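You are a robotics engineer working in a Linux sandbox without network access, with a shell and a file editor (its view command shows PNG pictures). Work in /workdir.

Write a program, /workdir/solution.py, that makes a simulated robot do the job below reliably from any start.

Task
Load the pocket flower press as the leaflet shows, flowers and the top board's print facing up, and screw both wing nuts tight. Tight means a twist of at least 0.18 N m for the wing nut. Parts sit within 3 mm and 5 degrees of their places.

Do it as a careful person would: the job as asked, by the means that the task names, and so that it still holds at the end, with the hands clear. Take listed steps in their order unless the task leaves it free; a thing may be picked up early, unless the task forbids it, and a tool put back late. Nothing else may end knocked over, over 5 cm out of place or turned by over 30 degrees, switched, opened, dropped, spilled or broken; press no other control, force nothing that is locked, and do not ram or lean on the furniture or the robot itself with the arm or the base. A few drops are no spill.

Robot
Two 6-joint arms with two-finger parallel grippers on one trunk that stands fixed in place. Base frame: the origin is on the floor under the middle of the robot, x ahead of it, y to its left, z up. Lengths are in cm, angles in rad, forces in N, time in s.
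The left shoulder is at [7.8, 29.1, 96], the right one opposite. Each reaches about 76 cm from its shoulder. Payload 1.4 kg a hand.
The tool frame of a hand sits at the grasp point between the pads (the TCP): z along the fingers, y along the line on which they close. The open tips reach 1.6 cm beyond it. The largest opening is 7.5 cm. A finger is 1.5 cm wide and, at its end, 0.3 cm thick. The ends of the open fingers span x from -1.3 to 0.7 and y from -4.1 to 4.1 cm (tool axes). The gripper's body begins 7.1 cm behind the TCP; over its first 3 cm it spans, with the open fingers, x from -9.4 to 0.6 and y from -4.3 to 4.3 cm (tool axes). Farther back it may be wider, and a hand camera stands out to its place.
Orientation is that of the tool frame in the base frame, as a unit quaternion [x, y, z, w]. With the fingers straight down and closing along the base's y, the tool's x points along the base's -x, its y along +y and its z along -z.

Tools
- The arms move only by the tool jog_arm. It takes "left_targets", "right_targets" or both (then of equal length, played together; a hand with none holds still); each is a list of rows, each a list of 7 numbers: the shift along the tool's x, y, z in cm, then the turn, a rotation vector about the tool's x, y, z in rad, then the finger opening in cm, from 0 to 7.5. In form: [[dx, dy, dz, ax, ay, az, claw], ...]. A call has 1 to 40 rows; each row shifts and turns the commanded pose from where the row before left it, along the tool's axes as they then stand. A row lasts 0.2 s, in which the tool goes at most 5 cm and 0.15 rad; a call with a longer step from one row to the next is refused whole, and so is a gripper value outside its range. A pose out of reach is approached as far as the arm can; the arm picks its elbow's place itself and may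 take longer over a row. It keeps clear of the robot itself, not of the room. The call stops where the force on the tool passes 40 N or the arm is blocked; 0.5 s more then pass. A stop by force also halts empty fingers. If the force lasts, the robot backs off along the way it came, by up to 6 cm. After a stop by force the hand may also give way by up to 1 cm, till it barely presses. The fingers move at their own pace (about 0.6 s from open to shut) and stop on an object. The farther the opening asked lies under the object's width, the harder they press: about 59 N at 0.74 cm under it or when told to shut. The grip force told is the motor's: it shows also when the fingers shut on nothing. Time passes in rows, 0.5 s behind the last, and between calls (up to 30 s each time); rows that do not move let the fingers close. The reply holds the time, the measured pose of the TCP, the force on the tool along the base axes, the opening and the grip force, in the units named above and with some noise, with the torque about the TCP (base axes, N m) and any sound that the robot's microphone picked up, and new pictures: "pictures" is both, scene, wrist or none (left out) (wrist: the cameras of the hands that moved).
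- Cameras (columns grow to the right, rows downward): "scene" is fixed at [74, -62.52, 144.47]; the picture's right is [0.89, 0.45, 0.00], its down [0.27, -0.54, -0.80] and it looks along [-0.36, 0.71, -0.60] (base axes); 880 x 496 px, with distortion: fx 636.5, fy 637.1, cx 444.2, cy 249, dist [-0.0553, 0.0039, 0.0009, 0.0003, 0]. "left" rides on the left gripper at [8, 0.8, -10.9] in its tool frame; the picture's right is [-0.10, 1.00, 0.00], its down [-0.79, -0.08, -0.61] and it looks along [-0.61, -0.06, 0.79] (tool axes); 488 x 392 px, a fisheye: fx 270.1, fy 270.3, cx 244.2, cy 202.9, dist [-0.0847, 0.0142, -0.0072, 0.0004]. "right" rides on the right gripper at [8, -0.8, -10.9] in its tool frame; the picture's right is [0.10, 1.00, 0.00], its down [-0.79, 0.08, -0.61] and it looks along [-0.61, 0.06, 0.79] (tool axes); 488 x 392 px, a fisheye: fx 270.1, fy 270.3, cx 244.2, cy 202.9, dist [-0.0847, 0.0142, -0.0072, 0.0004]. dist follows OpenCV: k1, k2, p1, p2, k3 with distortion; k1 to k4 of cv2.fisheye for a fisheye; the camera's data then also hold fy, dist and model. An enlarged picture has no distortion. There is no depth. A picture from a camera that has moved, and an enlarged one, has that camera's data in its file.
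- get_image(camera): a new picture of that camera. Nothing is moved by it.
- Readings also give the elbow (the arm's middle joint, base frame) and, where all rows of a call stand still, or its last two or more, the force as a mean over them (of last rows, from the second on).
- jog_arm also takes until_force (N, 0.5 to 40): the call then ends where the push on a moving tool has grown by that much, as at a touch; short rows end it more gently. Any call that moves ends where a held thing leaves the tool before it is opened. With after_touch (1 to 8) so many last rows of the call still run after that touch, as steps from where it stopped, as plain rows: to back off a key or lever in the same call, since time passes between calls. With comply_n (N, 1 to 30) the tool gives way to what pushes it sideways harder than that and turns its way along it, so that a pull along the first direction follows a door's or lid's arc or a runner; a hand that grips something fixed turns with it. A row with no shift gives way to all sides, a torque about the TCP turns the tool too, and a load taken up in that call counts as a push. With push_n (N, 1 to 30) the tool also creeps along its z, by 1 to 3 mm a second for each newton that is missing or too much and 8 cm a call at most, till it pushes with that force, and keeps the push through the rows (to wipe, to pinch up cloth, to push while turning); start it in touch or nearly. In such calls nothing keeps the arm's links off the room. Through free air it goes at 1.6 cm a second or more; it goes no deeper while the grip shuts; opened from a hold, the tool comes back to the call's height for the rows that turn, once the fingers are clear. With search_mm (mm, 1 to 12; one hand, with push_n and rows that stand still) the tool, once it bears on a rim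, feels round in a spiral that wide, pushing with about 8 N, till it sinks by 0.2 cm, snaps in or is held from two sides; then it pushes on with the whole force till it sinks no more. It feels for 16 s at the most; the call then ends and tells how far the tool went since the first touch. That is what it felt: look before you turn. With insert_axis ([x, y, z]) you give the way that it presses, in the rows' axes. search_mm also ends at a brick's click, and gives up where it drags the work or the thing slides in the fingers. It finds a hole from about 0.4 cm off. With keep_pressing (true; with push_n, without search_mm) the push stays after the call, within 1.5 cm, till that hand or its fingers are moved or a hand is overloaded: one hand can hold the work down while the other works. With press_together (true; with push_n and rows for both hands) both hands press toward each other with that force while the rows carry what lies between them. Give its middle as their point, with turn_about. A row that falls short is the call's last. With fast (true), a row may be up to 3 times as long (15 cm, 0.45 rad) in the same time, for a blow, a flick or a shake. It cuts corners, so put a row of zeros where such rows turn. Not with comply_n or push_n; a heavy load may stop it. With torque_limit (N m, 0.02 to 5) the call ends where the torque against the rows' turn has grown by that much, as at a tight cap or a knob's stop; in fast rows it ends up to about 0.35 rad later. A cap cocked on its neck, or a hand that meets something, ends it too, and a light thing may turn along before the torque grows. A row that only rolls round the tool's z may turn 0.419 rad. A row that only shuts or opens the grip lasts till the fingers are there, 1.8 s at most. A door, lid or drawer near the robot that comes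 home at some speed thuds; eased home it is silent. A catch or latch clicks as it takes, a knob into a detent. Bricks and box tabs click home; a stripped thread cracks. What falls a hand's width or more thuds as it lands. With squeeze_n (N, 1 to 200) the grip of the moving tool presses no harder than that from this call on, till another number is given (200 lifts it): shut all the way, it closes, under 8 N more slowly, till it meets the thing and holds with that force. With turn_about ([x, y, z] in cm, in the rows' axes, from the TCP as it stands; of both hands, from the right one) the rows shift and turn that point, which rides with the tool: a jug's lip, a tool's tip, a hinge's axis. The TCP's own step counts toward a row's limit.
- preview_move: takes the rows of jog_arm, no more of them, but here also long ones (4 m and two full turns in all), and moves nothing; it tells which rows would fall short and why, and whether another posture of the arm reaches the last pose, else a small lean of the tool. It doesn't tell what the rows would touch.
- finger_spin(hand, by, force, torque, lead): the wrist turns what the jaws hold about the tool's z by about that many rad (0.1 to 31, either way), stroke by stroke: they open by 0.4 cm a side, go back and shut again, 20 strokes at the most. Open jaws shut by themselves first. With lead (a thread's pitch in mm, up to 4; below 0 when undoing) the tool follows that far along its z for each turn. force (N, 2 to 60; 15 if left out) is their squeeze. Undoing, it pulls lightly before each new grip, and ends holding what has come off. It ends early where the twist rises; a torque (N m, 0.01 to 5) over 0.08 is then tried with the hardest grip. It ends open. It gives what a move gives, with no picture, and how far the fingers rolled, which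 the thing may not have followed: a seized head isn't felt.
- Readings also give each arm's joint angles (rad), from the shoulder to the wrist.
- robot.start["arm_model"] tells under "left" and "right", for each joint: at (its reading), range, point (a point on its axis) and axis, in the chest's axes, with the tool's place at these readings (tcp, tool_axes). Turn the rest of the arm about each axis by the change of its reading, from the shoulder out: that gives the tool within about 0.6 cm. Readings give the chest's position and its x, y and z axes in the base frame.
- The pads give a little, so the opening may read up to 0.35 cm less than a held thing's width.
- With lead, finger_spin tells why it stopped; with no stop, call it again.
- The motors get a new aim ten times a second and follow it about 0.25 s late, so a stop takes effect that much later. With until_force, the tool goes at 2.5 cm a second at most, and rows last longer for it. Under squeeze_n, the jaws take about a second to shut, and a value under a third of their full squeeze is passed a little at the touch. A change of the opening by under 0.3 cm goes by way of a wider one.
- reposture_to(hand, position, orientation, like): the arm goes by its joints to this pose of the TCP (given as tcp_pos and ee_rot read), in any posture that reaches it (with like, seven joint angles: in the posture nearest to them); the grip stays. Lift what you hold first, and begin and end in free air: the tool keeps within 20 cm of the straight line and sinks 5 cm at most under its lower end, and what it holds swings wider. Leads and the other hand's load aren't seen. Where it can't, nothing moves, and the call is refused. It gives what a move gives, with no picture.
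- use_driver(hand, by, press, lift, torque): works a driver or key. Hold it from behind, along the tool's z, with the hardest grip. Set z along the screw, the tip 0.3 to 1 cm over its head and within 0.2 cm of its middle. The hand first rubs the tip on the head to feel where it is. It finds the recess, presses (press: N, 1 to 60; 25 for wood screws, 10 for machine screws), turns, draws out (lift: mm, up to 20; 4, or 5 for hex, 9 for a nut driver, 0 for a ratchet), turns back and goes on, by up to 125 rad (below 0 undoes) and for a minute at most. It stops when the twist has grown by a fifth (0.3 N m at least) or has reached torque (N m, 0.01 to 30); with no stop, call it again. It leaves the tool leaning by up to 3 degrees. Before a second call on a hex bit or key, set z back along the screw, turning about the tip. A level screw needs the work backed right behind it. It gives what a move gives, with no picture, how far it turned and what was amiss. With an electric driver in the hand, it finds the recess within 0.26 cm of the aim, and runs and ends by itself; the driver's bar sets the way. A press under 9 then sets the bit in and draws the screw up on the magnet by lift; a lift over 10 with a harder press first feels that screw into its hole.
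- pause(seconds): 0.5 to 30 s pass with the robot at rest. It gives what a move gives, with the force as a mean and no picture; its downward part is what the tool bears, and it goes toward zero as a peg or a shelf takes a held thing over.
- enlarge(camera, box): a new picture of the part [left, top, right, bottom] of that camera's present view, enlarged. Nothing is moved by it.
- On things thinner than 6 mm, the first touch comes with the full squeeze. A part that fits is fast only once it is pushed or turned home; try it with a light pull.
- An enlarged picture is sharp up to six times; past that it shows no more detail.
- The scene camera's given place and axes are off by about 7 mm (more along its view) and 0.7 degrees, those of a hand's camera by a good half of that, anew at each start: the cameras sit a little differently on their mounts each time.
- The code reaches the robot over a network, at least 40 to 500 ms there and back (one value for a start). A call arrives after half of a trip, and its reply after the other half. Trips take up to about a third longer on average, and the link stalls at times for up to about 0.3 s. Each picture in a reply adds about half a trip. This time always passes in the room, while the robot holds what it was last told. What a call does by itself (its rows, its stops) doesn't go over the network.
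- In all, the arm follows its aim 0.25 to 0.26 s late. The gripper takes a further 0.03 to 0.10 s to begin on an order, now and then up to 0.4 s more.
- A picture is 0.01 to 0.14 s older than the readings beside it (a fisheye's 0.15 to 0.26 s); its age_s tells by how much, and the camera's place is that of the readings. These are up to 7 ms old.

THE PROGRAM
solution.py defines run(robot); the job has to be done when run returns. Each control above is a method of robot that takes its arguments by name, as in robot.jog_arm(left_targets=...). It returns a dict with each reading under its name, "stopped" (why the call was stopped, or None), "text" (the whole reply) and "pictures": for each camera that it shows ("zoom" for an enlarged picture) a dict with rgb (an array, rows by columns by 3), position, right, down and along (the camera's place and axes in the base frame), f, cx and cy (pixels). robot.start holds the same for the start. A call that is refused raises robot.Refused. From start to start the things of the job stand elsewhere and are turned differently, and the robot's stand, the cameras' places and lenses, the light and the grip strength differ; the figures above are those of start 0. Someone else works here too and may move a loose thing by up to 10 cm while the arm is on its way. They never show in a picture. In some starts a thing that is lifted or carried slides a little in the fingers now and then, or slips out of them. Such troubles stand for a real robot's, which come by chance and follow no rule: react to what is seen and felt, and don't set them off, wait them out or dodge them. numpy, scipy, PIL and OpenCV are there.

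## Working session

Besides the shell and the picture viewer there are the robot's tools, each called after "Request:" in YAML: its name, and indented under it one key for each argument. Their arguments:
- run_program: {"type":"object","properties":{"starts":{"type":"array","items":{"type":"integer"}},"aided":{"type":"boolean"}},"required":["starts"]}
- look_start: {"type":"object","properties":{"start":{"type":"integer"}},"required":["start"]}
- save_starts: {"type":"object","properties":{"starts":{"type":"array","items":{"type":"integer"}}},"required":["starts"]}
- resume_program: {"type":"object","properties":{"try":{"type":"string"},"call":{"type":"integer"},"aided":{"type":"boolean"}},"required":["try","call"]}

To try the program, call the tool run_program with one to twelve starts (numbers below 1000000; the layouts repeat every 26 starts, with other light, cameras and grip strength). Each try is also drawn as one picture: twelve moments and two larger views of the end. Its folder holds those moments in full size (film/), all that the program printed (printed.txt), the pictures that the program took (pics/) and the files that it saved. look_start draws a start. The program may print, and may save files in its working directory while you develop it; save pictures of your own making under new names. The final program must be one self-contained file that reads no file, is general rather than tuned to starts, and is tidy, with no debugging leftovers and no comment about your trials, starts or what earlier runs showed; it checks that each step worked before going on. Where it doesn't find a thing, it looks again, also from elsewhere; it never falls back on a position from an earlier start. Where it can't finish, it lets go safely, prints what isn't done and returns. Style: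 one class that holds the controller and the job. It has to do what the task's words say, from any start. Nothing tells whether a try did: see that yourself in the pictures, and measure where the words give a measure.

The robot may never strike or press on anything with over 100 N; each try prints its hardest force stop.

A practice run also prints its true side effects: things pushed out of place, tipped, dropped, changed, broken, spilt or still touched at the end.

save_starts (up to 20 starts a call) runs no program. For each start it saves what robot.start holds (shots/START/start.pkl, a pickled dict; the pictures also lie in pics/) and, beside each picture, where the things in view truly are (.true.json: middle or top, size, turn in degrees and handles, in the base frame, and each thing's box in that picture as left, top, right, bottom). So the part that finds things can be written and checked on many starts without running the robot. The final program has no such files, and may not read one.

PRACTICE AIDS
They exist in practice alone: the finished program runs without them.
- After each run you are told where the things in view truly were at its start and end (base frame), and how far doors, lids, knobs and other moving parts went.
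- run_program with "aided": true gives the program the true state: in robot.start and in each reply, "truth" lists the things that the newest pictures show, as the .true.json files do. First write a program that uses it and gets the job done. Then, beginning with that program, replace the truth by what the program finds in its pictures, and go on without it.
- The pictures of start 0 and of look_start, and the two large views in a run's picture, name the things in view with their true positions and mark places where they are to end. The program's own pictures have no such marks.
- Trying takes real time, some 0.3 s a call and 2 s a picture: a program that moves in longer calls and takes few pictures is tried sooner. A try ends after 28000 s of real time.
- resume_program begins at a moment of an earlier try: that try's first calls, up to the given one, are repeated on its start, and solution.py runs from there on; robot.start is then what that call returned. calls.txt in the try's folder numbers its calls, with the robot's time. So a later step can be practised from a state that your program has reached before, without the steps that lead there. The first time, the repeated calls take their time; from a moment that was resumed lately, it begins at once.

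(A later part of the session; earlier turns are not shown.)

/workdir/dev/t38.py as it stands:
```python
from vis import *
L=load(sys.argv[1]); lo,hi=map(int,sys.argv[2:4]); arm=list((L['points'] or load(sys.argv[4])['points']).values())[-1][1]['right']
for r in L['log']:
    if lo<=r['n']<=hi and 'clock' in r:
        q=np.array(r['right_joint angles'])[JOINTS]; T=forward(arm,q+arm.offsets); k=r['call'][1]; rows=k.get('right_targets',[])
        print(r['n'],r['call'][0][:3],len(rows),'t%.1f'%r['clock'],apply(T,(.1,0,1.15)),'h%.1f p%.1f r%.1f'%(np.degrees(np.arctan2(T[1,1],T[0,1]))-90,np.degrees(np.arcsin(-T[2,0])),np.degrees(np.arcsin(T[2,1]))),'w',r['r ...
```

Request:
run_program:
  starts: [1,6,12,23]
  aided: true

```text
start 1: the program ran to its end; ended at 608 s after 281 calls; force stops 0; side effects: none; picture: runs/031_start1/film.png
truly, at the start (base frame, cm): pocket press base middle [40.7, 2.8, 78.9], turned -37.0 degrees; fern blotter middle [69.6, -7.4, 77.8], turned -51.0 degrees; vent card middle [49.8, 11.2, 77.8], turned -46.0 degrees; daisy blotter middle [35.1, 23.2, 77.8], turned -50.0 degrees; vent card middle [36.6, -11.2, 77.8], turned -38.0 degrees; top board middle [42.4, 30.8, 78.1], turned -38.0 degrees; thick washer middle [50.5, -23.6, 78.0], turned -24.0 degrees; thick washer middle [55.6, -25.9, 78.0], turned -24.0 degrees; wing nut middle [52.3, -19.6, 77.7], turned -24.0 degrees; wing nut middle [57.4, -21.9, 77.7], turned -24.0 degrees; paper cup middle [30.9, 42.3, 80.5], turned 135.0 degrees; petal card middle [44.2, 44.2, 76.1], turned 133.0 degrees; drying rest middle [42.4, 30.8, 76.8], turned -38.0 degrees; drying rest middle [35.1, 23.2, 76.8], turned -50.0 degrees; grass seed head middle [49.1, 52.6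, 76.1], turned 135.0 degrees; rose petal middle [51.8, 48.7, 76.1], turned 135.0 degrees
truly, at the end (base frame, cm): pocket press base middle [40.4, 3.0, 78.9], turned -38.0 degrees; fern blotter middle [40.3, 3.0, 78.4], turned -38.0 degrees; vent card middle [40.2, 3.0, 78.8], turned -38.0 degrees; daisy blotter middle [40.4, 3.0, 79.2], turned -38.0 degrees; vent card middle [40.3, 2.9, 79.6], turned -37.0 degrees; top board middle [40.4, 3.0, 80.3], turned -38.0 degrees; thick washer middle [45.5, -1.1, 81.0], turned 4.0 degrees; thick washer middle [35.1, 7.0, 81.0], turned 25.0 degrees; wing nut middle [52.1, -19.6, 77.7], turned -25.0 degrees; wing nut middle [45.6, -1.1, 82.6], turned -53.0 degrees; paper cup middle [30.9, 42.3, 80.5], turned 135.0 degrees; drying rest middle [42.4, 30.8, 76.8], turned -38.0 degrees; drying rest middle [35.1, 23.2, 76.8], turned -50.0 degrees; petal card middle [44.2, 44.2, 76.1], turned 133.0 degrees; waxed sheet middle [26.9, 17.0, 76.0], turned 135.0 degrees; grass seed head middle [49.1, 52.6, 76.1], turned 135.0 degrees
UNFINISHED screwing the first wing nut a wing nut could not be screwed tight 279 sight_nut@269 sight_nut@271 sight_nut@273 screw@275 cpu 37 calls 281 clock 608

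start 6: the program crashed; ended at 993 s after 481 calls; force stops 0; side effects: none; picture: runs/031_start6/film.png
truly, at the start (base frame, cm): pocket press base middle [46.9, 19.2, 78.9], turned -42.0 degrees; fern blotter middle [65.9, 10.7, 77.8], turned -41.0 degrees; vent card middle [53.7, 24.7, 77.8], turned -45.0 degrees; daisy blotter middle [40.2, 42.0, 77.8], turned -48.0 degrees; vent card middle [40.3, 13.7, 77.8], turned -47.0 degrees; top board middle [44.8, 50.3, 78.1], turned -50.0 degrees; thick washer middle [49.4, 1.3, 78.0], turned -38.0 degrees; thick washer middle [53.8, -2.2, 78.0], turned -38.0 degrees; wing nut middle [52.2, 4.8, 77.7], turned -38.0 degrees; wing nut middle [56.6, 1.3, 77.7], turned -38.0 degrees; waxed sheet middle [30.4, 34.6, 76.0], turned 135.0 degrees; drying rest middle [40.3, 13.7, 76.8], turned -47.0 degrees; drying rest middle [53.7, 24.7, 76.8], turned -45.0 degrees; drying rest middle [44.8, 50.3, 76.8], turned -50.0 degrees; peg board middle [53.0, 1.3, 77.0], turned -38.0 degrees; paper cup middle [34.5, 60.0, 80.5], turned 135.0 degrees
truly, at the end (base frame, cm): pocket press base middle [39.6, 10.8, 78.9], turned -60.0 degrees; fern blotter middle [39.6, 10.8, 78.4], turned -60.0 degrees; vent card middle [39.7, 10.7, 79.6], turned -60.0 degrees; daisy blotter middle [39.7, 10.8, 79.2], turned -60.0 degrees; vent card middle [39.6, 10.8, 78.8], turned -60.0 degrees; top board middle [39.6, 10.9, 80.3], turned -60.0 degrees; thick washer middle [43.0, 5.1, 81.0], turned -45.0 degrees; thick washer middle [36.3, 16.5, 81.0], turned -30.0 degrees; wing nut middle [42.9, 5.1, 82.4], turned -151.0 degrees; wing nut middle [56.5, 1.3, 77.7], turned -37.0 degrees; drying rest middle [35.2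, 8.8, 76.8], turned -53.0 degrees; peg board middle [52.9, 1.2, 77.0], turned -38.0 degrees; drying rest middle [53.7, 24.7, 76.8], turned -45.0 degrees; waxed sheet middle [30.4, 34.6, 76.0], turned 135.0 degrees; drying rest middle [65.9, 10.7, 76.8], turned -41.0 degrees; drying rest middle [40.2, 42.0, 76.8], turned -48.0 degrees
e 1785, in f
    try: r=inner(s,*a,**k)
           ~~~~~^^^^^^^^^^
  File "solution.py", line 1611, in turn_gripped
    if self.jog(arm, aims + aims[-1:], torque_limit=0.22) and arm.twist < 0.25:
       ~~~~~~~~^^^^^^^^^^^^^^^^^^^^^^^^^^^^^^^^^^^^^^^^^^
  File "solution.py", line 739, in jog
    reply = self.robot.jog_arm(**{arm.side + "_targets": rows}, **options)
  File "solution.py", line 1740, in f
    r = getattr(s.r, name)(**k); s.n += 1
           ~~~~~~~~~~~~^^
Refused: row 1 steps farther than a row can; nothing moved

sight_nut@367 sight_nut@384 sight_nut@401 cpu 46 calls 479 clock 993
Traceback (most recent call last):
  File "solution.py", line 1812, in run
    s=Dev(robot); go(s,0)
                  ~~^^^^^
  File "solution.py", line 1809, in go
    try: s.withdraw()
         ~~~~~~~~~~^^
  File "solution.py", line 1716, in withdraw
    self.let_go(arm)
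    ~~~~~~~~~~~^^^^^
  File "solution.py", line 1176, in let_go
    self.move(arm, self.within_reach(arm, shifted(here, UP * 2)), self.within_reach(arm, shifted(here, UP * max(CARRY + 1 - here[2, 3], 2.5))))
    ~~~~~~~~~^^^^^^^^^^^^^^^^^^^^^^^^^^^^^^^^^^^^^^^^^^^^^^^^^^^^^^^^^^^^^^^^^^^^^^^^^^^^^^^^^^^^^^^^^^^^^^^^^^^^^^^^^^^^^^^^^^^^^^^^^^^^^^^^^^
  File "solution.py", line 792, in move
    return self.follow(arm, path[1:], opening)
           ~~~~~~~~~~~^^^^^^^^^^^^^^^^^^^^^^^^
  File "solution.py", line 764, in follow
    return self.jog(arm, aims + [aims[-1], path[-1]], openings)
           ~~~~~~~~^^^^^^^^^^^^^^^^^^^^^^^^^^^^^^^^^^^^^^^^^^^^
  File "solution.py", line 739, in jog
    reply = self.robot.jog_arm(**{arm.side + "_targets": rows}, **options)
  File "solution.py", line 1740, in f
    r = getattr(s.r, name)(**k); s.n += 1
Refused: row 1 steps farther than a row can; nothing moved

start 12: the program ran to its end; ended at 185 s after 74 calls; force stops 0; side effects: none; picture: runs/031_start12/film.png
truly, at the start (base frame, cm): pocket press base middle [41.1, 4.0, 78.9], turned -47.0 degrees; fern blotter middle [65.6, -14.3, 77.8], turned -22.0 degrees; vent card middle [50.3, 8.4, 77.8], turned -43.0 degrees; daisy blotter middle [38.5, 24.4, 77.8], turned -46.0 degrees; vent card middle [35.5, -8.2, 77.8], turned -24.0 degrees; top board middle [41.6, 32.7, 78.1], turned -54.0 degrees; thick washer middle [45.2, -17.2, 78.0], turned -39.0 degrees; thick washer middle [49.6, -20.8, 78.0], turned -39.0 degrees; wing nut middle [48.0, -13.8, 77.7], turned -39.0 degrees; wing nut middle [52.3, -17.4, 77.7], turned -39.0 degrees; waxed sheet middle [26.9, 17.0, 76.0], turned 135.0 degrees; peg board middle [48.8, -17.3, 77.0], turned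 -39.0 degrees; drying rest middle [38.5, 24.4, 76.8], turned -46.0 degrees; drying rest middle [50.3, 8.4, 76.8], turned -43.0 degrees; drying rest middle [41.6, 32.7, 76.8], turned -54.0 degrees; paper cup middle [30.9, 42.3, 80.5], turned 135.0 degrees
truly, at the end (base frame, cm): pocket press base middle [41.1, 4.0, 78.9], turned -47.0 degrees; fern blotter middle [65.6, -14.3, 77.8], turned -22.0 degrees; vent card middle [50.3, 8.4, 77.8], turned -43.0 degrees; daisy blotter middle [38.5, 24.4, 77.8], turned -46.0 degrees; vent card middle [35.5, -8.2, 77.8], turned -24.0 degrees; top board middle [41.6, 32.7, 78.1], turned -54.0 degrees; thick washer middle [45.2, -17.2, 78.0], turned -39.0 degrees; thick washer middle [49.6, -20.8, 78.0], turned -39.0 degrees; wing nut middle [48.0, -13.8, 77.7], turned -39.0 degrees; wing nut middle [52.3, -17.4, 77.7], turned -39.0 degrees; paper cup middle [30.9, 42.3, 80.5], turned 135.0 degrees; drying rest middle [41.6, 32.7, 76.8], turned -54.0 degrees; drying rest middle [38.5, 24.4, 76.8], turned -46.0 degrees; petal card middle [44.2, 44.2, 76.1], turned 133.0 degrees; waxed sheet middle [26.9, 17.0, 76.0], turned 135.0 degrees; rose petal middle [51.8, 48.7, 76.1], turned 135.0 degrees
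UNFINISHED laying the fern the fern was not found 72 sight_card@42 take_card@42 cpu 48 calls 74 clock 185

start 23: the program ran to its end; ended at 1644 s after 756 calls; force stops 0; side effects: none; picture: runs/031_start23/film.png
truly, at the start (base frame, cm): pocket press base middle [48.6, 3.3, 78.9], turned -39.0 degrees; fern blotter middle [67.1, -13.5, 77.8], turned -43.0 degrees; vent card middle [52.3, 12.6, 77.8], turned -43.0 degrees; daisy blotter middle [39.1, 29.2, 77.8], turned -53.0 degrees; vent card middle [40.6, -4.1, 77.8], turned -45.0 degrees; top board middle [46.1, 35.0, 78.1], turned -41.0 degrees; thick washer middle [50.4, -16.8, 78.0], turned -29.0 degrees; thick washer middle [55.3, -19.5, 78.0], turned -29.0 degrees; wing nut middle [52.6, -13.0, 77.7], turned -29.0 degrees; wing nut middle [57.5, -15.7, 77.7], turned -29.0 degrees; waxed sheet middle [30.4, 20.5, 76.0], turned 135.0 degrees; drying rest middle [39.1, 29.2, 76.8], turned -53.0 degrees; drying rest middle [52.3, 12.6, 76.8], turned -43.0 degrees; drying rest middle [46.1, 35.0, 76.8], turned -41.0 degrees; peg board middle [54.0, -16.2, 77.0], turned -29.0 degrees; paper cup middle [34.5, 45.8, 80.5], turned 135.0 degrees
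truly, at the end (base frame, cm): pocket press base middle [48.0, 3.2, 78.9], turned -50.0 degrees; fern blotter middle [48.1, 3.2, 78.4], turned -50.0 degrees; vent card middle [48.0, 3.1, 79.6], turned -50.0 degrees; daisy blotter middle [48.0, 3.1, 79.2], turned -50.0 degrees; vent card middle [48.0, 3.1, 78.8], turned -50.0 degrees; top board middle [48.0, 3.2, 80.3], turned -50.0 degrees; thick washer middle [43.8, 8.2, 81.0], turned -10.0 degrees; thick washer middle [52.3, -1.8, 81.0], turned -19.0 degrees; wing nut middle [52.3, -1.8, 82.2], turned 165.0 degrees; wing nut middle [43.8, 8.2, 82.1], turned -9.0 degrees; paper cup middle [34.5, 45.8, 80.5], turned 135.0 degrees; drying rest middle [39.1, 29.2, 76.8], turned -53.0 degrees; drying rest middle [46.1, 35.0, 76.8], turned -41.0 degrees; waxed sheet middle [30.4, 20.5, 76.0], turned 135.0 degrees; petal card middle [47.8, 47.7, 76.1], turned 133.0 degrees; ruled pad middle [6.8, 53.3, 76.2], turned 138.0 degrees
UNFINISHED screwing the second wing nut a wing nut could not be screwed tight 754 see_part_at_bolt@511 sight_nut@740 sight_nut@744 sight_nut@746 sight_nut@748 screw@750 cpu 56 calls 756 clock 1644
```

```bash
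cd /workdir/runs; echo 1; tail -n 14 031_start1/log.txt | cut -c1-170; echo 6; sed -n '/CP s6/,/CP s7/p' 031_start6/log.txt | cut -c1-150; tail -n 22 031_start6/log.txt | cut -c1-170; echo 12; head -n 12 031_start12/log.txt | cut -c1-230; echo 23; tail -n 22 031_start23/log.txt | cut -c1-170
```

```text
1
245 take_part<236 right nut -> True q 0.90 0.84 3.28 p18
247 see_part_at_bolt<246 right 1 -> [46.02 -2.7  81.7 ] q 0.83 0.86 [0.1 -4.2 13.4]
254 see_part_at_bolt<253 right 1 -> [45.85 -2.89 81.73] q 0.79 0.85 [0.3 -0.1 -1.1]
255 thread_part<245 right 1 -> True q 0.86 0.79 0.85 
259 locate_press<257 right -> rec q 0.72 (40.79 1.32 78.20 | 0.0 -0.0 -40.3)
260 sight_nut<259 right -> ((45.93 -2.89 82.33 | 0.0 -0.0 124.7) 0.53) q 0.90 0.79 
260 part_is_on<257 right nut 1 -> True q 0.72 0.90 0.79 
260 CP s10
263 locate_press<261 left -> rec q 0.69 0.33 0.26 (42.20 2.88 78.20 | 0.0 -0.0 -38.0)
267 hold_press<261 left -> None q 0.69 0.33 0.26 5.15
269 sight_nut<268 right -> (None None) q 0.31 0.28 0.36 
271 sight_nut<270 right -> (None None) q 0.27 0.33 0.39 
273 sight_nut<272 right -> (None None) q 0.33 0.34 0.28 
275 screw<267 right -> False q 0.33 0.34 0.28 
6
141 CP s6
143 locate_press<141 left -> rec q 0.72 (46.22 18.61 78.20 | 0.0 -0.0 -42.1)
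146 hold_press<141 left -> None q 0.72 5.15
151 locate_press<149 left -> rec q 0.62 (42.23 13.74 78.20 | 0.0 -0.0 -41.3)
151 slide_press<141 -> None q 0.72 0.62 
154 locate_press<152 right -> rec q 0.55 (42.87 14.23 78.20 | 0.0 -0.0 -40.3)
154 CP s7
384 sight_nut<383 right -> (None None) q 0.24 0.26 0.21 
388 sight_nut<387 right -> ((47.70 9.29 82.27 | 0.0 -0.0 -164.1) 0.33) q 0.83 0.80 
390 sight_nut<389 right -> ((47.52 9.60 82.46 | 0.0 -0.0 -164.1) 0.34) q 0.85 0.76 
397 turn_gripped<396 right -> None q w3.23 of 90 to h15 T0.13
401 sight_nut<400 right -> (None None) q 0.24 0.30 0.30 
405 sight_nut<404 right -> ((47.50 9.05 82.28 | 0.0 -0.0 108.1) 0.28) q 0.86 0.79 
407 sight_nut<406 right -> ((47.37 9.23 82.38 | 0.0 -0.0 107.4) 0.32) q 0.78 0.75 
413 sight_nut<412 right -> ((47.23 9.13 82.36 | 0.0 -0.0 107.5) 0.33) q 0.80 0.74 
418 turn_gripped<417 right -> None q w1.22 of 90 to h18 T0.10
422 sight_nut<421 right -> ((46.98 8.95 82.29 | 0.0 -0.0 18.6) 0.31) q 0.84 0.71 
426 turn_gripped<425 right -> None q w3.23 of 90 to h18 T0.09
430 sight_nut<429 right -> ((47.06 8.93 82.39 | 0.0 -0.0 -69.9) 0.29) q 0.80 0.76 
433 turn_gripped<432 right -> None q w1.22 of 90 to h18 T0.12
437 sight_nut<436 right -> ((47.26 8.65 82.23 | 0.0 -0.0 -160.0) 0.29) q 0.42 0.78 0.84 
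   >> 441 jog_arm ['stopped in row 14 (right hand): the torque grew by the amount asked; the commanded pose is now the measured one']
443 turn_gripped<440 right -> 0.57 q w1.22 of 34 to h-13 T0.58
447 sight_nut<446 right -> ((47.23 8.90 82.18 | 0.0 -0.0 164.6) 0.23) q 0.83 0.74 
453 turn_gripped<452 right -> None q w3.23 of 60 to h13 T0.08
457 sight_nut<456 right -> ((47.12 8.92 82.27 | 0.0 -0.0 105.4) 0.22) q 0.80 0.79 
460 turn_gripped<459 right -> None q w1.09 of 90 to h14 T0.08
464 sight_nut<463 right -> ((47.03 8.82 82.26 | 0.0 -0.0 36.5) 0.20) q 0.86 0.75 
470 sight_nut<469 right -> ((47.10 8.90 82.29 | 0.0 -0.0 36.0) 0.20) q 0.86 0.76 
12
0 CP s0
20 calibrate<3 left -> True q 0.78 0.81 0.74 (41.48 3.60 78.20 | 0.0 -0.0 -47.5) [-0.42  0.02 -0.1  -0.96 -2.08  0.71] [1.46 1.92 0.97 1.69 1.26 0.8  1.21 1.41]
38 calibrate<21 right -> True q 0.80 0.81 0.70 (41.58 3.68 78.20 | 0.0 -0.0 -47.1) [-0.4  -0.09  0.47 -0.75  0.73  0.37] [0.92 0.57 0.95 0.7  0.89 0.62 0.41 0.49]
39 CP s1
42 sight_card<40 left fern -> None q 0.87 
42 take_card<39 left fern -> False q 0.87 7.49
23
637 sight_nut<636 left -> ((42.38 6.68 82.20 | 0.0 -0.0 165.2) 0.14) q 0.71 0.74 
640 turn_gripped<639 left -> None q w1.23 of 90 to h-104 T0.03
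644 sight_nut<643 left -> ((42.55 6.83 82.15 | 0.0 -0.0 76.0) 0.12) q 0.75 0.73 
647 turn_gripped<646 left -> None q w3.25 of 90 to h-104 T0.01
651 sight_nut<650 left -> ((42.48 6.76 82.16 | 0.0 -0.0 -14.5) 0.10) q 0.69 0.74 
655 turn_gripped<654 left -> None q w1.23 of 90 to h-104 T0.03
659 sight_nut<658 left -> ((42.61 6.90 82.13 | 0.0 -0.0 -103.6) 0.07) q 0.73 0.74 
665 turn_gripped<664 left -> None q w3.25 of 90 to h-104 T0.07
669 sight_nut<668 left -> ((42.67 7.01 82.10 | 0.0 -0.0 165.8) 0.05) q 0.68 0.75 
672 turn_gripped<671 left -> None q w1.23 of 90 to h-104 T0.09
676 sight_nut<675 left -> ((42.60 6.98 82.07 | 0.0 -0.0 77.0) 0.02) q 0.74 0.78 
683 turn_gripped<682 left -> None q w3.25 of 90 to h-103 T0.03
687 sight_nut<686 left -> ((42.74 7.11 82.05 | 0.0 -0.0 -13.3) 0.00) q 0.65 0.73 
689 turn_gripped<688 left -> None q w1.23 of 90 to h-103 T0.04
693 sight_nut<692 left -> ((42.74 7.10 82.00 | 0.0 -0.0 -101.9) -0.02) q 0.73 0.78 
   >> 696 jog_arm ['stopped in row 26 (left hand): the torque grew by the amount asked; the commanded pose is now the measured one']
736 turn_gripped<695 left -> None q w3.25 of 90 to h-100 T0.20
740 sight_nut<739 left -> (None None) q 0.17 0.21 0.27 
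744 sight_nut<743 left -> (None None) q 0.22 0.22 0.24 
746 sight_nut<745 left -> (None None) q 0.24 0.24 0.28 
748 sight_nut<747 left -> (None None) q 0.28 0.25 0.29 
750 screw<540 left -> False q 0.28 0.25 0.29 
```

```bash
cd /workdir/runs; for d in 031_* 030_start2 029_start2 022_start2 013_start6 013_start19 013_start23; do echo $d $(stat -c '%w' $d | cut -c12-19) first $(ls -tr $d/pics | head -1 | xargs -I{} stat -c '%y' $d/pics/{} | cut -c12-19) log $(stat -c '%y' $d/log.pkl | cut -c12-19) film $(stat -c '%y' $d/film.png | cut -c12-19) pics $(ls $d/pics/*.png | wc -l); done; nproc; uptime; ls -l --time-style=full-iso 031_start23/pics/*.png | awk '{print substr($7,1,8),$9}' | awk 'NR%12==1' | tr '\n' ' '
```

```text
031_start1 01:17:13 first 00:00:00 log 01:36:52 film 00:00:00 pics 81
031_start12 01:17:15 first 00:00:00 log 01:22:36 film 00:00:00 pics 39
031_start23 01:17:17 first 00:00:00 log 02:46:31 film 00:00:00 pics 135
031_start6 01:17:12 first 00:00:00 log 02:01:08 film 00:00:00 pics 115
030_start2 23:59:14 first 00:00:00 log 01:11:11 film 00:00:00 pics 38
029_start2 23:39:45 first 00:00:00 log 23:46:10 film 00:00:00 pics 3
022_start2 20:24:06 first 00:00:00 log 20:40:04 film 00:00:00 pics 29
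013_start6 18:38:56 first 00:00:00 log 18:47:38 film 00:00:00 pics 45
013_start19 18:39:01 first 00:00:00 log 18:50:57 film 00:00:00 pics 64
013_start23 18:39:08 first 00:00:00 log 18:49:57 film 00:00:00 pics 59
2
 02:49:08 up 11:14,  0 users,  load average: 0.10, 0.07, 0.02
00:00:00 031_start23/pics/000_left.png 00:00:00 031_start23/pics/026_zoom.png 00:00:00 031_start23/pics/058_left.png 00:00:00 031_start23/pics/123_zoom.png 00:00:00 031_start23/pics/175_zoom.png 00:00:00 031_start23/pics/227_zoom.png 00:00:00 031_start23/pics/285_zoom.png 00:00:00 031_start23/pics/384_zoom.png 00:00:00 031_start23/pics/512_zoom.png 00:00:00 031_start23/pics/589_zoom.png 00:00:00 031_start23/pics/667_zoom.png 00:00:00 031_start23/pics/804_zoom.png 
```

```bash
cd /workdir/runs; grep -E "calibrate|locate|search_parts" 031_start1/log.txt | cut -c1-200; grep -E "calibrate|hold_press|locate|TIGHT|-> 0\.[0-9]+ q w" 031_start23/log.txt | cut -c1-170; tail -n 4 031_start12/log.txt | cut -c1-100; cd ../dev; python t38.py 031_start6 380 384; python t38.py 031_start6 468 479 | tail -n 4;  python fits.py 031_start12 2 1 41; cp a.png b.png; python fits.py 031_start6 3 .8 367 384 401
```

```text
20 calibrate<3 left -> True q 0.83 0.82 0.77 (42.66 2.68 78.20 | 0.0 -0.0 -36.8) [ 0.21  0.18 -0.57 -3.66  1.06  0.51] [1.12 1.23 0.98 0.58 0.71 0.88 0.64 0.41]
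38 calibrate<21 right -> True q 0.80 0.79 0.74 (41.22 1.09 78.20 | 0.0 -0.0 -39.2) [-2.62  0.41  0.53  2.15  1.05  1.13] [0.63 0.52 0.74 0.6  0.4  0.85]
60 locate_press<58 left -> rec q 0.75 0.32 0.35 (42.78 2.63 78.20 | 0.0 -0.0 -36.5)
165 locate_press<163 right -> rec q 0.77 0.33 0.32 (40.97 1.44 78.20 | 0.0 -0.0 -39.1)
168 search_parts<166 right washer -> None q [('washer', array([ 49.85, -26.1 ,  77.84]), 1.48), ('nut', array([ 51.92, -22.17,  77.  ]), 1.53), ('nut', array([ 57.14, -24.81,  76.75]), 1.44)]
201 locate_press<199 right -> rec q 0.71 (40.95 1.38 78.20 | 0.0 -0.0 -39.1)
205 search_parts<203 right washer -> None q [('washer', array([ 54.71, -28.61,  77.67]), 1.78), ('nut', array([ 56.88, -24.63,  76.68]), 1.53), ('nut', array([ 51.71, -22.09,  76.9 ]), 1.52)]
234 locate_press<232 right -> rec q 0.69 (40.99 1.36 78.20 | 0.0 -0.0 -39.3)
259 locate_press<257 right -> rec q 0.72 (40.79 1.32 78.20 | 0.0 -0.0 -40.3)
263 locate_press<261 left -> rec q 0.69 0.33 0.26 (42.20 2.88 78.20 | 0.0 -0.0 -38.0)
24 calibrate<7 left -> True q 0.78 0.81 0.77 (48.60 2.99 78.20 | 0.0 -0.0 -39.8) [-0.24  0.02  0.31 -0.12 -1.56 -1.97] [0.93 1.89 0.84 1.19 1.3  1.32 1.13 0.73]
42 calibrate<25 right -> True q 0.78 0.79 0.76 (48.61 2.98 78.20 | 0.0 -0.0 -39.4) [-0.37  0.12  0.35  0.7   0.47  0.04] [1.09 0.8  0.73 1.08 0.9  1.29 0.52 0.88]
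161 locate_press<159 right -> rec q 0.69 (48.18 3.32 78.20 | 0.0 -0.0 -38.9)
189 locate_press<187 right -> rec q 0.61 (48.23 3.19 78.20 | 0.0 -0.0 -39.3)
225 locate_press<223 right -> rec q 0.66 (48.28 3.07 78.20 | 0.0 -0.0 -39.5)
247 locate_press<245 right -> rec q 0.64 (47.76 2.70 78.20 | 0.0 -0.0 -40.1)
251 locate_press<249 left -> rec q 0.64 (47.86 2.60 78.20 | 0.0 -0.0 -40.3)
255 hold_press<249 left -> None q 0.64 5.14
293 turn_gripped<287 right -> 0.54 q w3.25 of 34 to h-13 T0.61
336 turn_gripped<327 right -> 0.49 q w1.25 of 34 to h-12 T0.54
387 turn_gripped<380 right -> 0.57 q w3.25 of 34 to h-14 T0.66
425 turn_gripped<422 right -> 0.50 q w1.23 of 34 to h-12 T0.52
458 turn_gripped<452 right -> 0.58 q w1.23 of 34 to h-14 T0.70
490 turn_gripped<486 right -> 0.47 q w1.23 of 34 to h-14 T0.50
514 locate_press<512 right -> rec q 0.67 (48.22 2.87 78.20 | 0.0 -0.0 -42.7)
530 locate_press<528 right -> rec q 0.42 0.36 0.60 (47.51 2.25 78.20 | 0.0 -0.0 -43.5)
534 locate_press<532 right -> rec q 0.58 (47.52 2.26 78.20 | 0.0 -0.0 -43.5)
540 hold_press<532 right -> None q 0.78 0.84 0.73 3.28
38 calibrate<21 right -> True q 0.80 0.81 0.70 (41.58 3.68 78.20 | 0.0 -0.0 -47.1) [-0.4  -0.09  0.4
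39 CP s1
42 sight_card<40 left fern -> None q 0.87 
42 take_card<39 left fern -> False q 0.87 7.49
380 jog 34 t775.1 [47.56  9.32 82.73] h15.1 p38.8 r-0.3 w 1.22 59.2 [-5.0, -6.4, -0.4] [0.01, -0.04, 0.06]
381 jog 3 t776.5 [47.54  9.29 82.77] h15.2 p38.8 r-0.4 w 1.22 58.6 [-1.4, -2.1, -0.3] [0.02, 0.01, -0.01]
382 jog 3 t778.3 [47.58  9.33 82.84] h15.2 p38.9 r-0.3 w 5.48 0.0 [-1.1, -1.7, 0.4] [0.02, 0.03, -0.02]
383 jog 18 t782.8 [48.18  9.93 83.89] h-255.0 p39.1 r-1.5 w 5.48 0.1 [5.1, 3.3, 1.2] [-0.05, 0.03, 0.02]
476 jog 3 t986.8 [44.31  5.56 82.02] h-240.1 p38.2 r-7.9 w 3.23 58.9 [7.0, 3.3, 0.4] [0.07, -0.13, -0.05]
477 jog 0 t988.8 [43.35  5.22 81.94] h-240.0 p38.5 r-5.6 w 3.23 58.9 [4.0, 2.3, 0.1] [0.08, -0.32, -0.07]
478 jog 0 t991.0 [43.3   5.18 81.96] h-240.0 p38.5 r-5.4 w 3.23 59.0 [3.2, 1.7, 1.0] [0.09, -0.28, -0.08]
479 jog 3 t992.6 [41.51  4.23 81.57] h-239.9 p38.3 r-0.7 w 7.49 0.1 [1.2, 0.6, 0.1] [-0.02, -0.11, 0.04]
```

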